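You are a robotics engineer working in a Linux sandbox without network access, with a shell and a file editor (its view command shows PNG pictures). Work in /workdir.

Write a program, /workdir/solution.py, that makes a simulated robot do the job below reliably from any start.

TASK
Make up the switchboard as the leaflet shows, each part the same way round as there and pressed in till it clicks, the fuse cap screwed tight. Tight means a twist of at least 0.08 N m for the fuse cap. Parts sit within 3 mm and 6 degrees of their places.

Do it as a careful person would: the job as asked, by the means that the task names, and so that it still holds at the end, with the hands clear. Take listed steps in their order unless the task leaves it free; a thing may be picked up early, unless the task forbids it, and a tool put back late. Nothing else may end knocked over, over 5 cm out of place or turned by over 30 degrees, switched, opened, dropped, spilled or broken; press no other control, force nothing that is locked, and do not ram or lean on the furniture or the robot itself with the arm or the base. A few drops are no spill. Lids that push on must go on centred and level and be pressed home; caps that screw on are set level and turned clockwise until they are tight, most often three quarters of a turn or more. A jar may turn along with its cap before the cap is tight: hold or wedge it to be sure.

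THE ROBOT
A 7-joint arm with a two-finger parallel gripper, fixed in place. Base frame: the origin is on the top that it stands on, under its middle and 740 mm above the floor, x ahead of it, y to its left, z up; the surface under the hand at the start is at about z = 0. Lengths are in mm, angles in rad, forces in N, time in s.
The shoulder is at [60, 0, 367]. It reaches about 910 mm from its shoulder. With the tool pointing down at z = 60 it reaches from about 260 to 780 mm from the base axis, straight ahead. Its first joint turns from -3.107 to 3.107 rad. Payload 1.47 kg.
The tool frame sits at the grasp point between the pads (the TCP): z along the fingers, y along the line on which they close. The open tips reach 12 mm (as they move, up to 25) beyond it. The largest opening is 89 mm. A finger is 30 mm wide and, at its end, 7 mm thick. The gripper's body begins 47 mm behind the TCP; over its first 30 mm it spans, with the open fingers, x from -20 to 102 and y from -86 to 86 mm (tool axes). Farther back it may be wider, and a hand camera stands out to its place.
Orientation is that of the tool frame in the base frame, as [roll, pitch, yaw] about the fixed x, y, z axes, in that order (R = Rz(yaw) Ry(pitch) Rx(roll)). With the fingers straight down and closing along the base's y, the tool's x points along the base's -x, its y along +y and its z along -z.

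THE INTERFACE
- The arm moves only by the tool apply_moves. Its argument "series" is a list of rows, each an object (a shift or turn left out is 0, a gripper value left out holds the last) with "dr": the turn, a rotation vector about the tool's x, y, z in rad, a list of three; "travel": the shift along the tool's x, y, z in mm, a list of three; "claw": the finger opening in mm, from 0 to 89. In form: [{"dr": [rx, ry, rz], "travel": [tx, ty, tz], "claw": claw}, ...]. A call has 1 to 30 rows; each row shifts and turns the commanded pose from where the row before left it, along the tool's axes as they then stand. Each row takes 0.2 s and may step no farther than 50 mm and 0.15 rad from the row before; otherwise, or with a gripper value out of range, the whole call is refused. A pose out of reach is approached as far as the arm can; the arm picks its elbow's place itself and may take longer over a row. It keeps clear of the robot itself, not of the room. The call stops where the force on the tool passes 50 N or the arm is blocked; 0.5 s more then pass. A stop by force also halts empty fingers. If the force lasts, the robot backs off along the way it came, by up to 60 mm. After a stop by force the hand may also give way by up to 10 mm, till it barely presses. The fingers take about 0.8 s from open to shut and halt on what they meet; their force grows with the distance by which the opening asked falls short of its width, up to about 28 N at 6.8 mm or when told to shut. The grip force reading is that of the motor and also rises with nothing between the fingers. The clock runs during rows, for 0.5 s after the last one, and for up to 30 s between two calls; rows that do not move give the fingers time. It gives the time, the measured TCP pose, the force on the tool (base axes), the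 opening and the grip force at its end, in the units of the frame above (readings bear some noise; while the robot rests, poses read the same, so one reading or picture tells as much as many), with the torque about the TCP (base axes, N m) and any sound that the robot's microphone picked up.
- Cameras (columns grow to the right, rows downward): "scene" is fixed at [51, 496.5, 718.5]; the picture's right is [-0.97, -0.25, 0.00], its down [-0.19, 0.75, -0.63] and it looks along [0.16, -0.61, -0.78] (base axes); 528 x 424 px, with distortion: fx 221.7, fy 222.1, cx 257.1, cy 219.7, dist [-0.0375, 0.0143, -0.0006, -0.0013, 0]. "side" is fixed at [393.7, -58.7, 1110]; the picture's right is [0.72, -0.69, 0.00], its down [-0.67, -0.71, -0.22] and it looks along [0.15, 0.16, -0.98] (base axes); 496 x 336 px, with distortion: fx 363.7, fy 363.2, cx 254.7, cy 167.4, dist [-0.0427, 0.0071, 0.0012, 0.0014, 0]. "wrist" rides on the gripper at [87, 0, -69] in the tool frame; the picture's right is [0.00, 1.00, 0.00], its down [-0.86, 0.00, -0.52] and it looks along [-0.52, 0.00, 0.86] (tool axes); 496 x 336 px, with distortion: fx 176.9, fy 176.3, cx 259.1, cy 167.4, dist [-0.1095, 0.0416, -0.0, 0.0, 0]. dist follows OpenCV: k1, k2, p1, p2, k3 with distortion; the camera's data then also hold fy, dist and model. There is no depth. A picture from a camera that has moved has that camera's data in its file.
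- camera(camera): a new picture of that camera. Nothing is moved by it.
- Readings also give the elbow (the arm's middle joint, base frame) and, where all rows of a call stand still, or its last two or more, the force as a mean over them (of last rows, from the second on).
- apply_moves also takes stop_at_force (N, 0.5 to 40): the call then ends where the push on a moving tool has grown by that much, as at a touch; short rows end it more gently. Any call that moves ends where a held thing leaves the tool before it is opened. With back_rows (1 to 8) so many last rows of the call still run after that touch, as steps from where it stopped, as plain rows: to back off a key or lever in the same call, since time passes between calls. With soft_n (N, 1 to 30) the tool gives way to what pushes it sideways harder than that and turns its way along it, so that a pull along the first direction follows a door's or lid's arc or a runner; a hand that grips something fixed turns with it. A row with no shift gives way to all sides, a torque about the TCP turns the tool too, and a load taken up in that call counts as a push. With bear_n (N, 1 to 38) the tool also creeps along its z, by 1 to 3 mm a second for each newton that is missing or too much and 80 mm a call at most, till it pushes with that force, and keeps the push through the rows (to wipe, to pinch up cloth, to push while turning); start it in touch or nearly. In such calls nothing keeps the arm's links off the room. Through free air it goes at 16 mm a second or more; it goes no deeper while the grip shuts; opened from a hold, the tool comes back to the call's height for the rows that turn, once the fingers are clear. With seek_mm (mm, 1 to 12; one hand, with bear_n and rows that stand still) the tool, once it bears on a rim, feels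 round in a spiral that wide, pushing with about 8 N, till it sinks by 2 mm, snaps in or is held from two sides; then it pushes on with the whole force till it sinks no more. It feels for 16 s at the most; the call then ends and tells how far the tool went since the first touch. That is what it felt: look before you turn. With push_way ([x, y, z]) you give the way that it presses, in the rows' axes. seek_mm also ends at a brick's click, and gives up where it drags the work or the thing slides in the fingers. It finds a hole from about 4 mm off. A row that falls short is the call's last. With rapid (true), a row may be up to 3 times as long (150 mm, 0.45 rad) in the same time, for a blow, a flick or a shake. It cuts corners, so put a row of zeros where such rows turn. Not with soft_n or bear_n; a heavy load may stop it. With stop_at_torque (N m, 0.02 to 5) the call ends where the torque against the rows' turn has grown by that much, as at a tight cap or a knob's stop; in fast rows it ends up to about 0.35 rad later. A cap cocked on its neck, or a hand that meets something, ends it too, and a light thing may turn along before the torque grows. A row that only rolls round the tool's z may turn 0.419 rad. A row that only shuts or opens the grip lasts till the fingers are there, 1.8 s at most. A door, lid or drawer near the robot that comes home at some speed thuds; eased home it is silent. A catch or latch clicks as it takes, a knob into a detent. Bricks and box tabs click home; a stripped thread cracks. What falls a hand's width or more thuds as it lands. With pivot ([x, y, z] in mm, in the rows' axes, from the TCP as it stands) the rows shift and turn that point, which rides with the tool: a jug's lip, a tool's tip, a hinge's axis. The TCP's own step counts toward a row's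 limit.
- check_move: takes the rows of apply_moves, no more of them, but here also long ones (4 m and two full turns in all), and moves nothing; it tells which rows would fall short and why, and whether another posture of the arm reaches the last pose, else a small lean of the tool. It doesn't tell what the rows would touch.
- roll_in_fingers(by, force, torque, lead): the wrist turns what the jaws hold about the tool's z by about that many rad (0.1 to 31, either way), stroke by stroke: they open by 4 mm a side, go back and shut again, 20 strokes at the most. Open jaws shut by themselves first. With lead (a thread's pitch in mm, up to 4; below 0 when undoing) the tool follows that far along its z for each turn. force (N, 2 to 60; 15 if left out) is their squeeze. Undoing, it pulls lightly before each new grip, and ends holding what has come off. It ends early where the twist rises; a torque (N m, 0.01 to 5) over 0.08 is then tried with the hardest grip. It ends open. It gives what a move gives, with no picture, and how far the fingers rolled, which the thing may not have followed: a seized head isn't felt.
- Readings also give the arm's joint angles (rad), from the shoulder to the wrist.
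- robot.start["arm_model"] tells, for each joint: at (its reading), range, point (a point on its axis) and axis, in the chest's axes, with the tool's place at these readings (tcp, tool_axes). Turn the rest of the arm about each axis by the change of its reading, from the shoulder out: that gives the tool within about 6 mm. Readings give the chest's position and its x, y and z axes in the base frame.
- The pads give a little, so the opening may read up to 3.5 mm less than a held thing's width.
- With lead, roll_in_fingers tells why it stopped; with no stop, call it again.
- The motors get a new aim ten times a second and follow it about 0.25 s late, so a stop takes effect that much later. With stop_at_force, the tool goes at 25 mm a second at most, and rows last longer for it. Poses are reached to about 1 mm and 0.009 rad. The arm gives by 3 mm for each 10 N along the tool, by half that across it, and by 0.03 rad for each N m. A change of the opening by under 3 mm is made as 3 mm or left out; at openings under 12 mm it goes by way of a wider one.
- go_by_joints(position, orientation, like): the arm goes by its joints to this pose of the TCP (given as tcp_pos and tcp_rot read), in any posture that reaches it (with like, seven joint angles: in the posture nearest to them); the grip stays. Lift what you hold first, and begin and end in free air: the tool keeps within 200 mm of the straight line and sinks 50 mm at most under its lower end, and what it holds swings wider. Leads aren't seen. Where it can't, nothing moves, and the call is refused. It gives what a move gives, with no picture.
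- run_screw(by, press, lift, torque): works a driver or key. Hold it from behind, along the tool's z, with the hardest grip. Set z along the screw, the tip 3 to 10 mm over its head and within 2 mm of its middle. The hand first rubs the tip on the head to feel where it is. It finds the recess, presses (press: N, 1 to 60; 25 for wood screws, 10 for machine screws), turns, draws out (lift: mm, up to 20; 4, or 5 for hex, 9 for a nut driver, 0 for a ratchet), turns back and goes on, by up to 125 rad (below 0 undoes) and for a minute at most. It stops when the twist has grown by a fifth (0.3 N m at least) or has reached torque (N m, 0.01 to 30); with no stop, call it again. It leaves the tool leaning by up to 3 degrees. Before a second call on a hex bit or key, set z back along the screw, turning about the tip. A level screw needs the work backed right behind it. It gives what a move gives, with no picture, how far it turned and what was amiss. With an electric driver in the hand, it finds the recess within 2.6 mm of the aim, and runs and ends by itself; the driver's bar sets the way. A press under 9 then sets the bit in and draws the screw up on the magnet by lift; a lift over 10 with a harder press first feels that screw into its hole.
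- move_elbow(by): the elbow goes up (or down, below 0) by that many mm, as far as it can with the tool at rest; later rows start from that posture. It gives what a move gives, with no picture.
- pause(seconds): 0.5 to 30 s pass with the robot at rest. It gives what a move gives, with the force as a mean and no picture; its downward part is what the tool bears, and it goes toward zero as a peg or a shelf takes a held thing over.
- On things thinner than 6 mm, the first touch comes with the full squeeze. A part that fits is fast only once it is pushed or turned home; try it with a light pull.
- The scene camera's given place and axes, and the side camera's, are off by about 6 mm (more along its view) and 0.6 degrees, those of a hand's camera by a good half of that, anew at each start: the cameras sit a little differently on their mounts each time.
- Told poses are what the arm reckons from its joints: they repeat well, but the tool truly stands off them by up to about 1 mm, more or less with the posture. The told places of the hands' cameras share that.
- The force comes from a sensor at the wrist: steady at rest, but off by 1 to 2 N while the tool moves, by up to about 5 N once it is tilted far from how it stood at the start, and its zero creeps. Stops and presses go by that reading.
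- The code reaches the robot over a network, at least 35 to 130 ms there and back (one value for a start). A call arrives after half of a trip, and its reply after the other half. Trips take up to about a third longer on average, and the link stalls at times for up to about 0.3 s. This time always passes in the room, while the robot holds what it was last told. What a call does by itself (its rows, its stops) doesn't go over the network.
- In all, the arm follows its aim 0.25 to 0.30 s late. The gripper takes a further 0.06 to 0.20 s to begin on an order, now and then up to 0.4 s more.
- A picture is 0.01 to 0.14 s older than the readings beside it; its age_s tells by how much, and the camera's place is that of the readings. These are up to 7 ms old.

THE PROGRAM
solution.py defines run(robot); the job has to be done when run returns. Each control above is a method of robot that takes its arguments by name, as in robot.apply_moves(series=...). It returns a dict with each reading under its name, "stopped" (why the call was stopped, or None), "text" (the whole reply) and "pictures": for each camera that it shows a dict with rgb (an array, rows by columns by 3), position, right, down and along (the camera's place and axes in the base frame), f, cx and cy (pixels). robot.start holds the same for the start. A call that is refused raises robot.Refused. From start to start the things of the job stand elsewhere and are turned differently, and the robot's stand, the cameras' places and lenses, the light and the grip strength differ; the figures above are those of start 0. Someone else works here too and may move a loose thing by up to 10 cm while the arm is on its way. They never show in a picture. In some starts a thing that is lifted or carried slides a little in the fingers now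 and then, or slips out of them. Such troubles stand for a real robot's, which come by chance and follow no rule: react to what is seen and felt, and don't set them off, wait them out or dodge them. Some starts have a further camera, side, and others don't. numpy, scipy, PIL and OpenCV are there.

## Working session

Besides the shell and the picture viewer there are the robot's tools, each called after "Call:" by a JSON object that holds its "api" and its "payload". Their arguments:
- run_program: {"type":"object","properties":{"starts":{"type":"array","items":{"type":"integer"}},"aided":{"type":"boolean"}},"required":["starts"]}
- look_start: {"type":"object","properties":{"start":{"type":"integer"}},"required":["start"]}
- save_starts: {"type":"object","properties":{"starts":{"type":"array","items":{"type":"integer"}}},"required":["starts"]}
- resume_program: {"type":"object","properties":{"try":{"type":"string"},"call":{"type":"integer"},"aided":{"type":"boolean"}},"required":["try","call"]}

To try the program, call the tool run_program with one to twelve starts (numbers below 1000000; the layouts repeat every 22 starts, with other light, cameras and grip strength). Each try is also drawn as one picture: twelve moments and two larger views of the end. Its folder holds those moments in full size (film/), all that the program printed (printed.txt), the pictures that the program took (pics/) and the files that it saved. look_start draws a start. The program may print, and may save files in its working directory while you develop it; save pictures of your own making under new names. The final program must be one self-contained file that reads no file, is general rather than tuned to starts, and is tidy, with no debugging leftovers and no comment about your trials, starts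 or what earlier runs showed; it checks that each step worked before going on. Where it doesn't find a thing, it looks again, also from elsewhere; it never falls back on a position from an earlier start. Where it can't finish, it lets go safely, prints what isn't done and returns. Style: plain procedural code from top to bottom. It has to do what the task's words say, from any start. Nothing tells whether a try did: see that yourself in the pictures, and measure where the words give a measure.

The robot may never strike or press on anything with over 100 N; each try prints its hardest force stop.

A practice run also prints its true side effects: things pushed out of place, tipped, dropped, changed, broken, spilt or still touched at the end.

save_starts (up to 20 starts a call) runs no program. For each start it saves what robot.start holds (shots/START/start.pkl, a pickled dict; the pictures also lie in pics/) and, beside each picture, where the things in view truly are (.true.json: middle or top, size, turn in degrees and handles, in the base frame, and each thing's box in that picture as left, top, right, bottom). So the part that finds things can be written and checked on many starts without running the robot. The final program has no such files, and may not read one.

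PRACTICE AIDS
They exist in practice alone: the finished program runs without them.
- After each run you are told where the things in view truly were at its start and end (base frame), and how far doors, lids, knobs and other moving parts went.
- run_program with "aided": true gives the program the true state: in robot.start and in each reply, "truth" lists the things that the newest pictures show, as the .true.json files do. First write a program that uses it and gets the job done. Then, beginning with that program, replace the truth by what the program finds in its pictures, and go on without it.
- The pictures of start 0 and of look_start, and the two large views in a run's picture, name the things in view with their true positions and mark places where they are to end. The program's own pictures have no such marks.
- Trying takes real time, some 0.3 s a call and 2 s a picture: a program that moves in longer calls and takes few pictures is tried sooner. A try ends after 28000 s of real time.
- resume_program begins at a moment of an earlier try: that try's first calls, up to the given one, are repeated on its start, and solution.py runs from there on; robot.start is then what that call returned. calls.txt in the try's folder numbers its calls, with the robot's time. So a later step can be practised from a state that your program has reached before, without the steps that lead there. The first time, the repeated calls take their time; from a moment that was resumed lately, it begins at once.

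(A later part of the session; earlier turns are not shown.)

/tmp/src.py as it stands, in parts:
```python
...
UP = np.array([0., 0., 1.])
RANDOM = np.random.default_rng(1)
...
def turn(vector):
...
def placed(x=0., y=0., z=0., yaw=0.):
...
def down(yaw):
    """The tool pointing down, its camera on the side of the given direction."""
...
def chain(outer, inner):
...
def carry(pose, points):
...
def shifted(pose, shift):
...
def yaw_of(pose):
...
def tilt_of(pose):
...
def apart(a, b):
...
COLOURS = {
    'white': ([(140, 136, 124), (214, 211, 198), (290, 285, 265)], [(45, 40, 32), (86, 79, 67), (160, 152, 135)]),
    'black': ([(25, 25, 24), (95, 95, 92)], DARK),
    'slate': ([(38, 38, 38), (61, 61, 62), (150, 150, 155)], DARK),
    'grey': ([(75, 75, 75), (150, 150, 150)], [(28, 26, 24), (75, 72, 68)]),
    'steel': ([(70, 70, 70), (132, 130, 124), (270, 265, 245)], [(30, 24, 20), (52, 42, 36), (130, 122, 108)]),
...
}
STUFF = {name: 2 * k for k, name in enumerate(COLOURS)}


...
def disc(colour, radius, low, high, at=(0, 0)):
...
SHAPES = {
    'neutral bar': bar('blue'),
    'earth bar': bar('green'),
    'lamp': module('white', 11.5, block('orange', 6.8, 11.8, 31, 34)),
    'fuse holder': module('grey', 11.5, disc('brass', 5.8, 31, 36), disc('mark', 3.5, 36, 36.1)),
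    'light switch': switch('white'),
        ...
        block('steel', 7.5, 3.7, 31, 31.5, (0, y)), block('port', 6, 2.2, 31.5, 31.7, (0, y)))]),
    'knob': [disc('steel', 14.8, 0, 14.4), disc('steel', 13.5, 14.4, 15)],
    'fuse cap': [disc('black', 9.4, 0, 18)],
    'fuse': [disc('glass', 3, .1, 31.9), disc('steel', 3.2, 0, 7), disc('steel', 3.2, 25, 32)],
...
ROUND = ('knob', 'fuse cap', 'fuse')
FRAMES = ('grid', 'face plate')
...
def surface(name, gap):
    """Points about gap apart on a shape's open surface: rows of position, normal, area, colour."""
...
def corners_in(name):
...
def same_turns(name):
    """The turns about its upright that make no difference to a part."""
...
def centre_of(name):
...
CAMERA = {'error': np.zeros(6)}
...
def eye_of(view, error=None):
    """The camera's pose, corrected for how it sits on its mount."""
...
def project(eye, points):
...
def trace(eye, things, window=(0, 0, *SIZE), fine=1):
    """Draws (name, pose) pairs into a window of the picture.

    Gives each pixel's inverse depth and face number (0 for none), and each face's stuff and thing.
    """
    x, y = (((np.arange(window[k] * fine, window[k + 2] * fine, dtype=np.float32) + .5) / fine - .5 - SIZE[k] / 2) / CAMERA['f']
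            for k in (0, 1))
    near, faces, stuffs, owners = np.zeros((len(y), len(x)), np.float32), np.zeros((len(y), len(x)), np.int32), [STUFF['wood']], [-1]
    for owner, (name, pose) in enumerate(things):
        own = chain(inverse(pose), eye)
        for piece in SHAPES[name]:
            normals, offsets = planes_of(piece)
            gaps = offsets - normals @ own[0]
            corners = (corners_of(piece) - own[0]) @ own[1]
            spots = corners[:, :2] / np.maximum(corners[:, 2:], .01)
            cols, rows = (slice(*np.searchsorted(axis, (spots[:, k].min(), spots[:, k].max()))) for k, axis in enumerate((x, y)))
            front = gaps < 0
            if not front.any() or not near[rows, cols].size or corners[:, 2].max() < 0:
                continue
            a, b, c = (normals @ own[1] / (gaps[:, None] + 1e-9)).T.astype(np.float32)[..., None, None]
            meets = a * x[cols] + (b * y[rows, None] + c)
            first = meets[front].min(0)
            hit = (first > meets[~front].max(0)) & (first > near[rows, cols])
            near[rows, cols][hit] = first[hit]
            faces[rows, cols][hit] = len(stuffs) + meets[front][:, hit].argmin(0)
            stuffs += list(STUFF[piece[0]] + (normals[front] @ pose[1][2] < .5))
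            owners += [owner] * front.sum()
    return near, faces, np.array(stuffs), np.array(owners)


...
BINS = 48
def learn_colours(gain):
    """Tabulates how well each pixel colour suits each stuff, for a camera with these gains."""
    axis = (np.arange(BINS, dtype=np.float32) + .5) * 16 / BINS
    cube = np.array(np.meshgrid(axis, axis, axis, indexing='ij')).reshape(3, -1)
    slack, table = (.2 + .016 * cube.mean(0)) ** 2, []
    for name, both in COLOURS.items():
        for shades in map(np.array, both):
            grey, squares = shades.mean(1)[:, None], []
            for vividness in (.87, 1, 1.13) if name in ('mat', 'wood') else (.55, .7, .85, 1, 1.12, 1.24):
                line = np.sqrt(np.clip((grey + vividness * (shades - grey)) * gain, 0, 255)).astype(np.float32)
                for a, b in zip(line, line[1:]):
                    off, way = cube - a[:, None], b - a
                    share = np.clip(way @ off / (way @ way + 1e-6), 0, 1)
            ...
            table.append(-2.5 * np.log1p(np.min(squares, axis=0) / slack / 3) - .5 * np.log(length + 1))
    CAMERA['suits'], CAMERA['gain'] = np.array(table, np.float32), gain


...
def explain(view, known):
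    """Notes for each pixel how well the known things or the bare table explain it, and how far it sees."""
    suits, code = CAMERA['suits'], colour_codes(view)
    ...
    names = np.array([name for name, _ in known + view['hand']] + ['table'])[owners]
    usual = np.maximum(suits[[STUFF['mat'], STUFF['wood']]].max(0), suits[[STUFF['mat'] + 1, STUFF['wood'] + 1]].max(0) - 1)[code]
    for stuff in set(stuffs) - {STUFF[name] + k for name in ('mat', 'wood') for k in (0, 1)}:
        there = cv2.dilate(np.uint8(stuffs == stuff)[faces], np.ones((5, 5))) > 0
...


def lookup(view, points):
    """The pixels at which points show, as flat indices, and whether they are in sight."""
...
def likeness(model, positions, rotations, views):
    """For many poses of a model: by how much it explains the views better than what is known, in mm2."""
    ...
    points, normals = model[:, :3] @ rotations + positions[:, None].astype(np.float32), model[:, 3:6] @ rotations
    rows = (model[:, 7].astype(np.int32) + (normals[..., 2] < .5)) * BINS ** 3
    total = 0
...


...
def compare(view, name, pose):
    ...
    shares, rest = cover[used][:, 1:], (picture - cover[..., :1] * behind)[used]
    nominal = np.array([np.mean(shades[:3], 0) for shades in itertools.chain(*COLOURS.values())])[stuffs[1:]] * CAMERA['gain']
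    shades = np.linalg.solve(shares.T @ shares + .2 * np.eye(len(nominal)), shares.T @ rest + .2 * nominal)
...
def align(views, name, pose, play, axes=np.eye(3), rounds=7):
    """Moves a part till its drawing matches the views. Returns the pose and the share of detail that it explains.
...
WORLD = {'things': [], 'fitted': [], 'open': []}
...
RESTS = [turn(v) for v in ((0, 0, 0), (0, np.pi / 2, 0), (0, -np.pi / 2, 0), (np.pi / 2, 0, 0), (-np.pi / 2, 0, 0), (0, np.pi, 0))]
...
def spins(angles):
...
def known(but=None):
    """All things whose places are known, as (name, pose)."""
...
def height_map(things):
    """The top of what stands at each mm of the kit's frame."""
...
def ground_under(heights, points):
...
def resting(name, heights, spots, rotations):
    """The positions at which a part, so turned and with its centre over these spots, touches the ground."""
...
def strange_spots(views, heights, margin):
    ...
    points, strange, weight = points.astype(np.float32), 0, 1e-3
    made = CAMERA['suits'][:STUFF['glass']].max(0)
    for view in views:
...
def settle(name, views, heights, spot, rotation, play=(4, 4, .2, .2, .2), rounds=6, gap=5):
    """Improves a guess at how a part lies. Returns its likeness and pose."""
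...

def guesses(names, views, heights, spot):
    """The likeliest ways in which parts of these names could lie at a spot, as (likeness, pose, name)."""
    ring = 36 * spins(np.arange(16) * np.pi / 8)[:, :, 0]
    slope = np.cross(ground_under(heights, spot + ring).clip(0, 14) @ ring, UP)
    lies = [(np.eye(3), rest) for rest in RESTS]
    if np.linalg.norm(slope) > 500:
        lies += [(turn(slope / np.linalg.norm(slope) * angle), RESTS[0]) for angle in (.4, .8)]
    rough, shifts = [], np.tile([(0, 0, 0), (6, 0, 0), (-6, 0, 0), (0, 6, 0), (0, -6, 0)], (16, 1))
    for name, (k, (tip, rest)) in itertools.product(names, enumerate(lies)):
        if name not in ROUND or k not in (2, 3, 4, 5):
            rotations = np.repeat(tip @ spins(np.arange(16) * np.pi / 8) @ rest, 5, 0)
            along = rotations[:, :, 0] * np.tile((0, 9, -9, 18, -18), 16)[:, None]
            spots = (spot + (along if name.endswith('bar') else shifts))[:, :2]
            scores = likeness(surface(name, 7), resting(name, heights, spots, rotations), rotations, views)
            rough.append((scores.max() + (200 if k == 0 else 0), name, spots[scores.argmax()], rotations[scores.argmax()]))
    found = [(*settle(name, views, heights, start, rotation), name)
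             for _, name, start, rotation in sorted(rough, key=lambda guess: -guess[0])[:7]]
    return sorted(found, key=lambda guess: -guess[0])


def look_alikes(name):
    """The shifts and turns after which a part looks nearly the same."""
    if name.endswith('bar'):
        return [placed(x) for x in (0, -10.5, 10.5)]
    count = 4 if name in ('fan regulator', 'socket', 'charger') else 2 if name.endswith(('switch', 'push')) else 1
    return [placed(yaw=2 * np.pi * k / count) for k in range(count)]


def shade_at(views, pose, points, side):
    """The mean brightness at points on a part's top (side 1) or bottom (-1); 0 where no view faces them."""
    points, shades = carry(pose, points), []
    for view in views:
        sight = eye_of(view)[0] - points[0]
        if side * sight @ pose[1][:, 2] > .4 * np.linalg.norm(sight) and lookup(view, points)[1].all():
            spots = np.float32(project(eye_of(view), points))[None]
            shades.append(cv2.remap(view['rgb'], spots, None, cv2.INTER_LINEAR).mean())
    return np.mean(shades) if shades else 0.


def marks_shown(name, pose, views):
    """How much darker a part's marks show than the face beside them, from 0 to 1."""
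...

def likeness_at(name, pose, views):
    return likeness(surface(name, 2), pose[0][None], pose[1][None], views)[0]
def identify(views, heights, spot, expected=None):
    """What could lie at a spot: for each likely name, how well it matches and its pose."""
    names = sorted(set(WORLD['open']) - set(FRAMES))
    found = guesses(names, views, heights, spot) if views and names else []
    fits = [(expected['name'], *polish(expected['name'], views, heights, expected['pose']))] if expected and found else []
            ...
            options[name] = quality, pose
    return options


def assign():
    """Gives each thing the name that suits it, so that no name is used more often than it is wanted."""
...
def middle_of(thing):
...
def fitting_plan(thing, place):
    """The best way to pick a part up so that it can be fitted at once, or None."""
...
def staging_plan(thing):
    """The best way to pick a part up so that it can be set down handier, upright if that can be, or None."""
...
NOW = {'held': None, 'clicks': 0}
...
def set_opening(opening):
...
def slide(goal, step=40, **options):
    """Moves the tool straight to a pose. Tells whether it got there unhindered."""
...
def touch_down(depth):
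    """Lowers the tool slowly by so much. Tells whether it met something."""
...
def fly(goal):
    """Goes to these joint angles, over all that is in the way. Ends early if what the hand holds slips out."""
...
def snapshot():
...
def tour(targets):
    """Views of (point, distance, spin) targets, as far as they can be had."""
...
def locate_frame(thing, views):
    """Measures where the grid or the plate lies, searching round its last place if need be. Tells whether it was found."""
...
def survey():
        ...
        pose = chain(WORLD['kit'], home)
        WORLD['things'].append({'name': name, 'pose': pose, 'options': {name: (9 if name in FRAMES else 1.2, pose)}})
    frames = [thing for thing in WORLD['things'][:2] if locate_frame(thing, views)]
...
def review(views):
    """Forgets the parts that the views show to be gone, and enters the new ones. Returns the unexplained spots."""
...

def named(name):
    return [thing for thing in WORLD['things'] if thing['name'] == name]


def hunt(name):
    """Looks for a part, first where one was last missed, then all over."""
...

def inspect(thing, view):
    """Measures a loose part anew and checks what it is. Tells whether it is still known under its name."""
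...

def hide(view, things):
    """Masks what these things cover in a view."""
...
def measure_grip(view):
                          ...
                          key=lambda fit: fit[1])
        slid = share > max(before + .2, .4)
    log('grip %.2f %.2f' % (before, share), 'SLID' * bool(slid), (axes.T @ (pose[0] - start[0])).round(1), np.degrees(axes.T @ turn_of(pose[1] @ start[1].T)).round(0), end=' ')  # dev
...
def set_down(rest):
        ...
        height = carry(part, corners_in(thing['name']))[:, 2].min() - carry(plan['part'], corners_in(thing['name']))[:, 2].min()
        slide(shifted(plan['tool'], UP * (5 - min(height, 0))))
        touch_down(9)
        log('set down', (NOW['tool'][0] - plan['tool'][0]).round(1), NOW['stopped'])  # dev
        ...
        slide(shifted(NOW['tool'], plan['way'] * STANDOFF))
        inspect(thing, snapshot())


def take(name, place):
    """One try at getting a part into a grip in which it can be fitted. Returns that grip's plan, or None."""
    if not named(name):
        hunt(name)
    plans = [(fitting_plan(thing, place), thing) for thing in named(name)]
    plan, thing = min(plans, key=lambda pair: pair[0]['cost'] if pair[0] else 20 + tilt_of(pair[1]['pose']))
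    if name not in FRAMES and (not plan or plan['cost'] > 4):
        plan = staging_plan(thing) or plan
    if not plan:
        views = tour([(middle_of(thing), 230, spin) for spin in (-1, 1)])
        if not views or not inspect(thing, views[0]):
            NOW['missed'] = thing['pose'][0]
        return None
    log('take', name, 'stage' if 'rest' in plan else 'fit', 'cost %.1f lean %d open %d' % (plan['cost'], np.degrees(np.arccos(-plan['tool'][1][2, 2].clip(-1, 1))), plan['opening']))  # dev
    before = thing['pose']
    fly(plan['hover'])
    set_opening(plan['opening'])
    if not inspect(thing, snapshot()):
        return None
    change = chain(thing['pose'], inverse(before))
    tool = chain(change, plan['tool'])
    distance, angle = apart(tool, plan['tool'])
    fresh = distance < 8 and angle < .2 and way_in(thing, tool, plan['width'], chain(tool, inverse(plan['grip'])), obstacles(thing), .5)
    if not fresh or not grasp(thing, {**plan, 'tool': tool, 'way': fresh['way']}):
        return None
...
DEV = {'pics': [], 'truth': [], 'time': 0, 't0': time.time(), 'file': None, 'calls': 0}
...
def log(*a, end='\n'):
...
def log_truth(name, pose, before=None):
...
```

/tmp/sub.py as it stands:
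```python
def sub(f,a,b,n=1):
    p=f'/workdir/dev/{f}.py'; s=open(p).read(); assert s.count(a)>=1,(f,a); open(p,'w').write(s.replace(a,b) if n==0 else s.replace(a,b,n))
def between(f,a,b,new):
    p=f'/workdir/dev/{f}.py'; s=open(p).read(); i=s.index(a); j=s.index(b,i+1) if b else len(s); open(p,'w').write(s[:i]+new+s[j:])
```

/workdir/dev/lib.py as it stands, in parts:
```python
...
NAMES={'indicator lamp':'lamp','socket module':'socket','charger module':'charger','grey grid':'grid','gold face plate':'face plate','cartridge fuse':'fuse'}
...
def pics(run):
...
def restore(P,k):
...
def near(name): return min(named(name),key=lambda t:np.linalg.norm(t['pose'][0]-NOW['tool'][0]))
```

View /workdir/v/b.png

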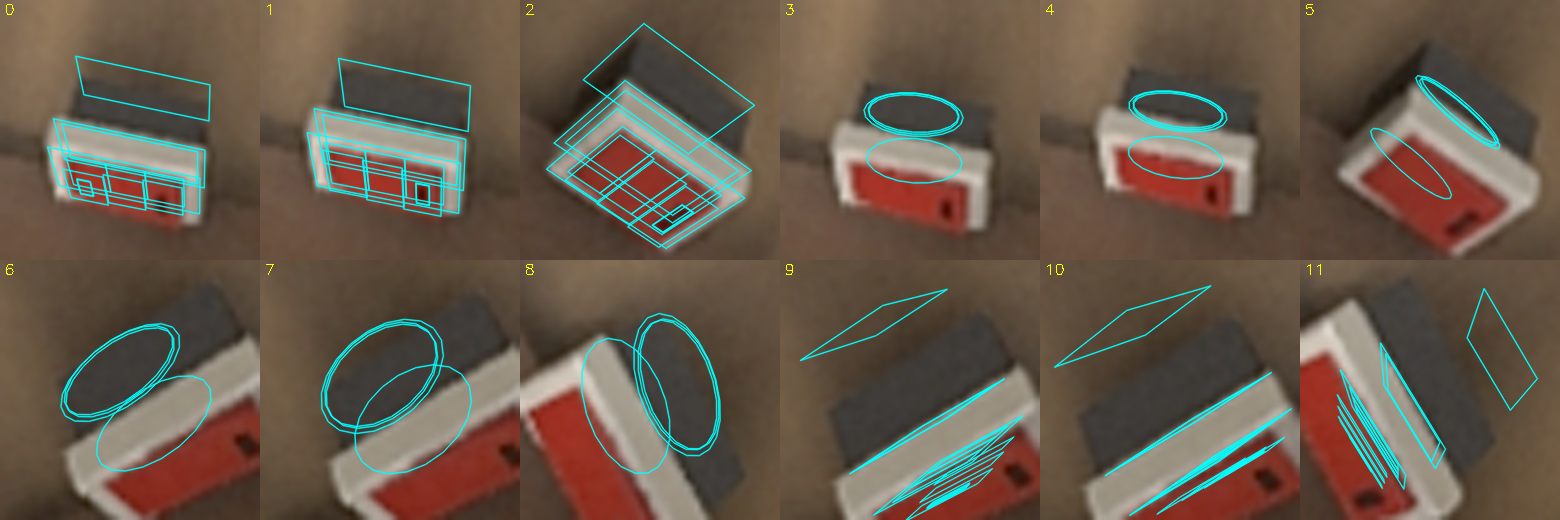

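```bash
cd /workdir; python3 - <<'E'
exec(open('/tmp/sub.py').read())
# three slant classes
sub('p1_models',"STUFF = {name: 2 * k for k, name in enumerate(COLOURS)}\n",'''STUFF = {name: 3 * k for k, name in enumerate(COLOURS)}
SHADES = [(name, np.array(shades)) for name, (top, side) in COLOURS.items() for shades in (top, side + top, side)]


def slant_of(rise):
    """Which shades suit a face whose normal rises so: 0 looks up, 1 slants, 2 is upright."""
    return np.int32(rise < .85) + (rise < .2)
''')
sub('p2_camera',"(normals[front] @ pose[1][2] < .5)","slant_of(normals[front] @ pose[1][2])")
between('p3_colour',"    for name, both in COLOURS.items():","    CAMERA['suits'], CAMERA['gain']","""    for name, shades in SHADES:
        grey, squares = shades.mean(1)[:, None], []
        for vividness in (.87, 1, 1.13) if name in ('mat', 'wood') else (.55, .7, .85, 1, 1.12, 1.24):
            line = np.sqrt(np.clip((grey + vividness * (shades - grey)) * gain, 0, 255)).astype(np.float32)
            for a, b in zip(line, line[1:]):
                off, way = cube - a[:, None], b - a
                share = np.clip(way @ off / (way @ way + 1e-6), 0, 1)
                squares.append(((off - way[:, None] * share) ** 2).sum(0))
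        length = np.linalg.norm(np.diff(np.sqrt(shades), axis=0), axis=1).sum()
        table.append(-2.5 * np.log1p(np.min(squares, axis=0) / slack / 3) - .5 * np.log(length + 1))
""")
sub('p3_colour',"suits[[STUFF['mat'] + 1, STUFF['wood'] + 1]]","suits[[STUFF['mat'] + 2, STUFF['wood'] + 2]]")
sub('p3_colour',"for k in (0, 1)}:","for k in range(3)}:")
sub('p3_colour',"(normals[..., 2] < .5)) * BINS","slant_of(normals[..., 2])) * BINS")
sub('p3_colour',"for shades in itertools.chain(*COLOURS.values())]","for _, shades in SHADES]")
sub('p4_find',"made = CAMERA['suits'][:STUFF['glass']].max(0)","made = np.maximum(*[CAMERA['suits'][k:STUFF['glass']:3].max(0) for k in (0, 2)])")
sub('p1_models',"disc('steel', 13.5, 14.4, 15)],","disc('steel', 13.5, 14.4, 15), disc('mark', 3.2, -.1, 0)],")
sub('p1_models',"[disc('black', 9.4, 0, 18)],","[disc('black', 9.4, 0, 18), disc('mark', 5.6, -.1, 0)],")
between('p4_find',"def guesses(","def likeness_at",'''def guesses(names, views, heights, spot):
    """The likeliest ways in which parts of these names could lie at a spot, as (likeness, pose, name)."""
    around = spins(np.arange(16) * np.pi / 8 + RANDOM.random())
    slope = np.cross(ground_under(heights, spot + 36 * around[:, :, 0]).clip(0, 14) @ around[:, :, 0], UP)
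    lies = [(np.eye(3), rest) for rest in RESTS]
    if np.linalg.norm(slope) > 14:
        lies += [(turn(slope / np.linalg.norm(slope) * angle), RESTS[0]) for angle in (.4, .8, -.4, -.8)]
    rough, shifts = [], np.tile([(0, 0, 0), (6, 0, 0), (-6, 0, 0), (0, 6, 0), (0, -6, 0)], (16, 1))
    for name, (k, (tip, rest)) in itertools.product(names, enumerate(lies)):
        if name not in ROUND or k not in (2, 3, 4, 5):
            rotations = np.repeat(tip @ around @ rest, 5, 0)
            along = rotations[:, :, 0] * np.tile((0, 9, -9, 18, -18), 16)[:, None]
            spots = (spot + (along if name.endswith('bar') else shifts))[:, :2]
            scores = likeness(surface(name, 7), resting(name, heights, spots, rotations), rotations, views)
            rough.append((scores.max() + (200 if k == 0 else 0), name, spots[scores.argmax()], rotations[scores.argmax()]))
    rough.sort(key=lambda guess: -guess[0])
    rough = [guess for guess in rough if guess[1] not in ROUND][:6] + [guess for guess in rough if guess[1] in ROUND][:3]
    found = [(*settle(name, views, heights, start, rotation), name) for _, name, start, rotation in rough]
    return sorted(found, key=lambda guess: -guess[0])


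def look_alikes(name):
    """The shifts and turns after which a part looks nearly the same."""
    if name.endswith('bar'):
        return [placed(x) for x in (0, -10.5, 10.5)]
    if name in ROUND:
        return [placed(), (2 * centre_of(name), RESTS[5])]
    count = 4 if name in ('fan regulator', 'socket', 'charger') else 2 if name.endswith(('switch', 'push')) else 1
    return [placed(yaw=2 * np.pi * k / count) for k in range(count)]


def marks_shown(name, pose, views):
    """How much darker a part's marks and holes show than the face round them, from 0 to 1; .2 if no view faces them."""
    ratios, cross = [], np.array([(1, 0), (0, 1), (-1, 0), (0, -1)])
    for (_, outline, low, high), view in itertools.product([piece for piece in SHAPES[name] if piece[0] == 'mark'], views):
        half = np.ptp(outline, axis=0) / 2
        points = carry(pose, np.c_[outline.mean(0) + np.vstack([cross * half * .4, cross * (half + 2.2)]), np.full(8, high)])
        sight = eye_of(view)[0] - points[0]
        if np.sign(low) * sight @ pose[1][:, 2] > .4 * np.linalg.norm(sight) and lookup(view, points)[1].all():
            shades = cv2.remap(view['rgb'], np.float32(project(eye_of(view), points))[None], None, cv2.INTER_LINEAR)[0].mean(1) + 5
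            ratios.append(shades[:4].mean() / np.median(shades[4:]))
    return 1 - np.mean(ratios) if ratios else .2


def grounded(name, pose, heights, eye):
    """A pose, slid along the line of sight till the part touches the ground."""
    sight = pose[0] - eye[0]
    for _ in range(4):
        rest = resting(name, heights, carry(pose, centre_of(name))[None, :2], pose[1][None])[0]
        pose = shifted(pose, sight / sight[2] * np.clip(.6 * (rest - pose[0])[2], -3, 3))
    return pose


def polish(name, views, heights, rough):
    """The exact pose of a part that lies about so, its marks the right way round, and how well it matches."""
    if name in ROUND and rough[1][2, 2] < 0:
        rough = chain(rough, look_alikes(name)[1])
    fits, even = [], np.ptp(ground_under(heights, carry(rough, corners_in(name) * (1.2, 1.2, 1)))) < 1
    for pose in [chain(rough, change) for change in look_alikes(name)[:1 if name == 'fuse' else 4]]:
        upright = abs(pose[1][2, 2])
        if upright > .97:
            level = turn(UP * yaw_of(pose)) if pose[1][2, 2] > 0 else down(yaw_of(pose))
            flat = resting(name, heights, carry(pose, centre_of(name))[None, :2], level[None])[0], level
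            fits.append(align(views, name, flat, (3, 3, .2, .01, .01, 3)))
        if upright < .995:
            fit, share = align(views, name, pose, (3, 3, 1, 2, 2, 3), rounds=12)
            if len(views) == 1:
                fit, share = align(views, name, grounded(name, fit, heights, eye_of(views[0])), (3, 3, .2, 1, 1, 1))
            fits.append((fit, share - (.1 if even and upright > .8 else .03)))
    return max(fits, key=lambda fit: fit[1] + .4 * marks_shown(name, fit[0], views))


''')
sub('p4_find',"""    names = sorted(set(WORLD['open']) - set(FRAMES))
""","""    settled = [thing['name'] for thing in named('fuse') if thing is not expected]
    names = sorted(set(WORLD['open']) - {*FRAMES, *settled})
""")
sub('p4_find',"""    return options


def assign""","""    if not options and expected and fits[0][2] > .6 and matches[0] > 0:
        options[fits[0][0]] = 1.15, fits[0][1]
    return options


def named(name):
    return [thing for thing in WORLD['things'] if thing['name'] == name]


def assign""")
sub('p8_look','''def named(name):
    return [thing for thing in WORLD['things'] if thing['name'] == name]


''','')
sub('p8_look',"(9 if name in FRAMES else 1.2, pose)","(9, pose)")
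between('p8_look',"def inspect(","def hide(",'''def inspect(thing, views):
    """Measures a loose part anew and checks what it is. Tells whether it is still known under its name."""
    name, before = thing['name'], thing['pose']
    if name in FRAMES:
        return locate_frame(thing, views) or locate_frame(thing, tour([(before[0], 320, spin) for spin in (-1, 1)]))
    for view in views:
        explain(view, known(thing))
    if name == 'fuse' and tilt_of(before) < .1:
        pose, share = align(views, name, before, (2, 2, .01, .3, .3, .01))
        options = {name: (1 + share, pose)} if share > .2 else {}
    else:
        options = identify(views, height_map(known(thing)), middle_of(thing), thing)
    log('inspect', name, {k: round(float(v[0]), 2) for k, v in options.items()})  # dev
    earlier = {other: quality for other, (quality, _) in thing['options'].items()}
    for other, (quality, pose) in options.items():
        options[other] = quality + .5 * max(earlier.get(other, 0) - max(earlier.values()), -.2), pose
    thing.update(options=options, name=None)
    assign()
    if thing['name'] != name:
        NOW['missed'] = before[0]
        return False
    pose = thing['pose']
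    unsure = abs(pose[1][2, 2]) < .6 and (name in ROUND or marks_shown(name, pose, views) < .3)
    twins = [chain(chain(pose, change), placed(yaw=spin)) for change in look_alikes(name)[:4 if unsure else 1] for spin in same_turns(name)]
    thing['pose'] = min(twins, key=lambda twin: apart(twin, before)[1])
    log_truth(name, thing['pose'], before)  # dev
    return True


''')
sub('p8_look',"share > max(before + .2, .4)","share > max(before + .2, .55)")
sub('p9_job',"""        slide(shifted(plan['tool'], UP * (5 - min(height, 0))))
        touch_down(9)""","""        slide(shifted(plan['tool'], UP * (6 - min(height, 0))))
        touch_down(14 - min(height, 0))""")
sub('p9_job',"inspect(thing, snapshot())\n\n","inspect(thing, [snapshot()])\n\n")
between('p9_job',"def take(","    change = chain(thing['pose']",'''def take(name, place):
    """One try at getting a part into a grip in which it can be fitted. Returns that grip's plan, or None."""
    if not named(name):
        hunt(name)
    plans = [(fitting_plan(thing, place) if name in FRAMES or tilt_of(thing['pose']) < .06 else None, thing) for thing in named(name)]
    plan, thing = min(plans, key=lambda pair: pair[0]['cost'] if pair[0] else 20 + tilt_of(pair[1]['pose']))
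    views = []
    if name not in FRAMES and tilt_of(thing['pose']) > .06:
        views = tour([(middle_of(thing), 200, spin) for spin in (-1.3, 1.3)])
        if views and not inspect(thing, views):
            return None
    if name not in FRAMES and (not plan or plan['cost'] > 4):
        plan = staging_plan(thing) or plan
    if not plan:
        log('NO PLAN', name)  # dev
        review(tour([(middle_of(thing), 230, spin) for spin in (-.7, .7)]))
        return None
    log('take', name, 'stage %d' % np.degrees(tilt_of(plan['rest'])) if 'rest' in plan else 'fit', 'cost %.1f lean %d open %d' % (plan['cost'], np.degrees(np.arccos(-plan['tool'][1][2, 2].clip(-1, 1))), plan['opening']))  # dev
    before = thing['pose']
    fly(plan['hover'])
    set_opening(plan['opening'])
    if not inspect(thing, [snapshot(), *views]):
        return None
''')
E
cat > dev/i1.py <<'E'
exec(open('/workdir/dev/lib.py').read())
import re
DEV['file']=open('/dev/null','w')
for run in sys.argv[1:]:
    P=pics(run); L=open(f'runs/{run}/log.txt').read(); n_ok=0; t0=time.time()
    for k,name in re.findall(r'#(\d+) inspect ([a-z ]+) \{',L):
        k=int(k); v=restore(P,k)
        if not named(name): continue
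        t=near(name); b=t['pose']; ok=inspect(t,[v])
        if not ok: print(run,k,name,'NOT OK',t['name'],{a:round(float(q[0]),2) for a,q in t['options'].items()}); continue
        c=carry(t['pose'],UP*corners_in(name)[:,2].max()/2); T=[x for x in P[k]['truth'] if np.linalg.norm(x['centre']-c)<20]; tl=np.degrees(tilt_of(t['pose']))
        s='%s %d %s q%.2f tilt %.0f marks %.2f'%(run,k,name,t['options'][name][0],tl,marks_shown(name,t['pose'],[v]))
        if T:
            x=T[0]; e=np.linalg.norm((x['centre']-c)[:2]); per=360/len(same_turns(name)); dy=(np.degrees(yaw_of(t['pose']))-x['yaw']+per/2)%per-per/2
            if e>2.8 or abs(tl-x['tilt'])>3 or (abs(dy)>2 and name not in ROUND) or NAMES.get(x['name'],x['name'])!=name: print(s,'TRUE',x['name'],'e %.1f tilt %d dyaw %.0f'%(e,x['tilt'],dy))
            else: n_ok+=1
        elif name in ('fuse cap','knob') and (tl>1 or name=='fuse cap'): print(s)
    print(run,'ok',n_ok,'%.0f s'%(time.time()-t0))
E
export OMP_NUM_THREADS=1 OPENBLAS_NUM_THREADS=1; (python3 dev/i1.py 017_start0 018_start5 018_start9 018_start1 >/tmp/a.txt 2>&1 & python3 dev/i1.py 017_start14 018_start11 018_start13 > /tmp/b.txt 2>&1; wait); cat /tmp/a.txt /tmp/b.txt; cat dev/s5.py
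```

```text
017_start0 ok 19 12 s
018_start5 18 fuse cap q1.52 tilt 87 marks 0.20
018_start5 20 fuse cap q1.67 tilt 91 marks 0.20
018_start5 21 fuse cap q1.71 tilt 91 marks 0.20
018_start5 23 fuse cap q1.43 tilt 0 marks 0.20
018_start5 24 fuse cap q1.67 tilt 0 marks 0.20
018_start5 26 fuse cap q1.44 tilt 91 marks 0.20
018_start5 27 fuse cap q1.68 tilt 88 marks 0.20
018_start5 29 fuse cap q1.49 tilt 180 marks 0.54
018_start5 ok 4 9 s
018_start9 15 power switch q1.41 tilt 14 marks 0.53 TRUE power switch e 3.0 tilt 23 dyaw 0
018_start9 ok 3 3 s
018_start1 ok 2 6 s
017_start14 84 fuse cap q1.77 tilt 0 marks 0.20
017_start14 ok 22 9 s
018_start11 12 power switch q1.63 tilt 83 marks 0.20 TRUE power switch e 0.8 tilt 85 dyaw 51
018_start11 13 power switch NOT OK lamp {'power switch': 1.55, 'lamp': 1.65, 'bell push': 1.51, 'fuse holder': 1.61, 'light switch': 1.52}
018_start11 14 lamp q1.63 tilt 86 marks 0.20 TRUE power switch e 2.1 tilt 85 dyaw 65
018_start11 15 power switch NOT OK lamp {'lamp': 1.68}
018_start11 21 fuse cap q1.55 tilt 90 marks 0.20
018_start11 23 fuse cap q1.55 tilt 90 marks 0.20
018_start11 24 fuse cap q1.34 tilt 89 marks 0.20
018_start11 ok 2 6 s
018_start13 12 light switch q1.48 tilt 92 marks 0.81 TRUE light switch e 3.3 tilt 85 dyaw 158
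018_start13 13 light switch q1.47 tilt 92 marks 0.81 TRUE light switch e 3.2 tilt 85 dyaw 158
018_start13 ok 1 2 s
exec(open('/workdir/dev/s4.py').read())
for i in map(int,sys.argv[1:]):
    D,V=prep(i); V=V[1:12]; t=time.time(); TT=true_things(D)
    left=discover(V)
    for th in WORLD['things'][3:]:
        c=middle_of(th); p=carry(inverse(WORLD['kit']),c); nm=th['name']
        n,tp,tt=min(TT,key=lambda x:np.linalg.norm(x[1][0][:2]-c[:2]))
        d=np.linalg.norm(tp[0][:2]-c[:2]); ye=(np.degrees(yaw_of(th['pose']))-tt['yaw']+180)%360-180
        if len(same_turns(n))==2: ye=(ye+90)%180-90
        q=th['options'][nm][0]
        if d<2.5 and n==nm and abs(ye)<2 and abs(tt['tilt']-np.degrees(tilt_of(th['pose'])))<3 and q>1.4: continue
        if nm in('knob','fuse cap') and q>1.6 and tilt_of(th['pose'])<.02 and d>30: continue
        print(p.round(),'%s t%d e%.1f,%.1f y%.0f'%(n,tt['tilt'],*(c-tt['centre'])[:2],ye) if d<30 else '-','||',nm,'%.2f t%d'%(q,np.degrees(tilt_of(th['pose']))),{k[:5]:round(float(v[0]),2) for k,v in th['options'].items()})
    print(i,'%.1fs'%(time.time()-t),len(WORLD['things']),len(left))
    pickle.dump(WORLD,open(f'dev/world{i}.pkl','wb'))
```

```bash
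cd /workdir; ls; ls dev; wc -l dev/p*.py; cat dev/build.py; cat dev/hooks.py; cat /tmp/sub.py; cat /tmp/lg.sh; cat /tmp/r.sh
```

```text
base.py
dev
exp.py
meas.py
pics
runs
shots
solution.py
start0
tl.py
up.py
v
build.py
cal.pkl
col.pkl
extra.py
faces.py
fing.py
g1.py
gather.py
hooks.py
i1.py
lib.py
m1.py
p0_head.py
p1_models.py
p2_camera.py
p3_colour.py
p4_find.py
p5_room.py
p6_grips.py
p7_move.py
p8_look.py
p9_job.py
s1.py
s2.py
s3.py
s4.py
s5.py
s6.py
s7.py
s8.py
s9.py
t1.py
t2.py
t3.py
t4.py
t5.py
v1.py
v2.py
v3.py
w1.py
world0.pkl
world1.pkl
world10.pkl
world11.pkl
world12.pkl
world13.pkl
world18.pkl
world20.pkl
world21.pkl
world3.pkl
world5.pkl
world6.pkl
world8.pkl
world9.pkl
   63 dev/p0_head.py
  205 dev/p1_models.py
  134 dev/p2_camera.py
  140 dev/p3_colour.py
  285 dev/p4_find.py
  113 dev/p5_room.py
  169 dev/p6_grips.py
  129 dev/p7_move.py
  176 dev/p8_look.py
  242 dev/p9_job.py
 1656 total
import glob,sys
def source(final):
    out=[]
    for f in sorted(glob.glob('/workdir/dev/p[0-9]_*.py')):
        for l in open(f).read().rstrip('\n').split('\n'):
            if l.endswith('  # dev'):
                if not final: out.append(l)
            elif l.endswith('  # final'):
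                if final: out.append(l[:-9])
            else: out.append(l)
        out.append('')
    s='\n'.join(out)
    return s if final else s+open('/workdir/dev/hooks.py').read()
if __name__=='__main__':
    s=source('final' in sys.argv)+(open('/workdir/dev/extra.py').read() if 'extra' in sys.argv else ''); compile(s,'s','exec'); open('/workdir/solution.py','w').write(s); print(s.count('\n'),'lines')

import sys, pickle, time, os, copy
DEV = {'pics': [], 'truth': [], 'time': 0, 't0': time.time(), 'file': None, 'calls': 0}
TRUE_NAMES = {'indicator lamp': 'lamp', 'socket module': 'socket', 'charger module': 'charger', 'grey grid': 'grid', 'gold face plate': 'face plate', 'cartridge fuse': 'fuse'}
def log(*a, end='\n'):
    if DEV['file'] is None: DEV['file'] = open('log.txt', 'w')
    print(*a, end=end, file=DEV['file'], flush=True)
def log_reply(reply):
    DEV['time'] = reply['time']
    if reply['stopped'] and 'force on the tool changed' not in reply['stopped'] and 'it sank' not in reply['stopped']: log('[stop: %s]' % reply['stopped'][:110], end=' ')
    for l in reply['text'].split('\n'):
        if l.startswith('heard') and 'snap' not in l or 'out of reach' in l: log('[%s]' % l[:90], end=' ')
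def state():
    return copy.deepcopy(dict(WORLD=WORLD, ARM=ARM, CAMERA={k: CAMERA[k] for k in ('error', 'gain') if k in CAMERA}, NOW={k: v for k, v in NOW.items() if k != 'robot'}))
def log_picture(picture, reply):
    DEV['truth'] = reply.get('truth') or []
    DEV['pics'].append(dict(pic=dict(picture, rgb=cv2.imencode('.png', np.asarray(picture['rgb'], np.uint8))[1]), truth=DEV['truth'], **state()))
    with open('pics.pkl', 'ab') as f: pickle.dump(DEV['pics'][-1], f)
    log('#%d' % (len(DEV['pics']) - 1), end=' ')
def log_world():
    log('camera', CAMERA['error'].round(2), CAMERA['gain'].round(2), len(WORLD['things']))
    log(' | '.join('%s %d,%d t%d' % (t['name'], *carry(inverse(WORLD['kit']), middle_of(t))[:2], np.degrees(tilt_of(t['pose']))) for t in WORLD['things']))
def log_truth(name, pose, before=None):
    c = carry(pose, centre_of(name)); out = ''
    if before is not None: out = 'moved %.1f %.1f° t%d' % (apart(pose, before)[0], np.degrees(apart(pose, before)[1]), np.degrees(tilt_of(pose)))
    if DEV['truth']:
        t = min(DEV['truth'], key=lambda t: np.linalg.norm(t['centre'] - c))
        if np.linalg.norm(t['centre'] - c) < 25:
            out += ' true %s e%s yaw %.0f tilt %d foot %.0f' % (t['name'], (WORLD['kit'][1].T @ (c - t['centre']))[:2].round(1), (np.degrees(yaw_of(pose)) - t['yaw'] + 180) % 360 - 180, t['tilt'], t['foot_top_z'][0])
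    log('   ', out)
def log_fitted(name, place):
    if 'truth' in NOW['robot'].start and DEV.get('check'):
        snapshot(); log_truth(name, chain(WORLD['board'], place))
def log_step(name):
    k = len(WORLD['fitted']); pickle.dump(state(), open('step%d.pkl' % k, 'wb'))
    log('\n== %d %s t=%.1f real %d' % (k, name, DEV['time'], time.time() - DEV['t0']))
def log_end():
    log('\nEND t=%.0f real %d' % (DEV['time'], time.time() - DEV['t0'])); print('fitted', len(WORLD['fitted']))
def resume(robot):
    if robot.start['time'] < 1: return False
    s = pickle.load(open(open('/workdir/dev/resume.txt').read().strip(), 'rb'))
    WORLD.update(s['WORLD']); ARM.update(s['ARM']); CAMERA.update(s['CAMERA']); learn_colours(CAMERA['gain'])
    return True
DEV['check'] = True
def sub(f,a,b,n=1):
    p=f'/workdir/dev/{f}.py'; s=open(p).read(); assert s.count(a)>=1,(f,a); open(p,'w').write(s.replace(a,b) if n==0 else s.replace(a,b,n))
def between(f,a,b,new):
    p=f'/workdir/dev/{f}.py'; s=open(p).read(); i=s.index(a); j=s.index(b,i+1) if b else len(s); open(p,'w').write(s[:i]+new+s[j:])
for d in "$@"; do echo "#### $d"; sed -E 's/(~[-0-9.]+\/[-0-9,]+ ){2,}((~[-0-9.]+\/[-0-9,]+ ){2})/… \2/; s/stopped in row [0-9]+: the force on the tool changed.*got/touch/; s/fly [0-9] [0-3] //g' $d/log.txt | grep -v '^$' | cut -c1-${W:-330}; done
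export OMP_NUM_THREADS=1 OPENBLAS_NUM_THREADS=1; (python3 $1 0 1 3 5 6 8 9 > /tmp/a.txt 2>&1 &  python3 $1 10 11 12 13 18 20 21 > /tmp/b.txt 2>&1; wait); cat /tmp/a.txt /tmp/b.txt
```

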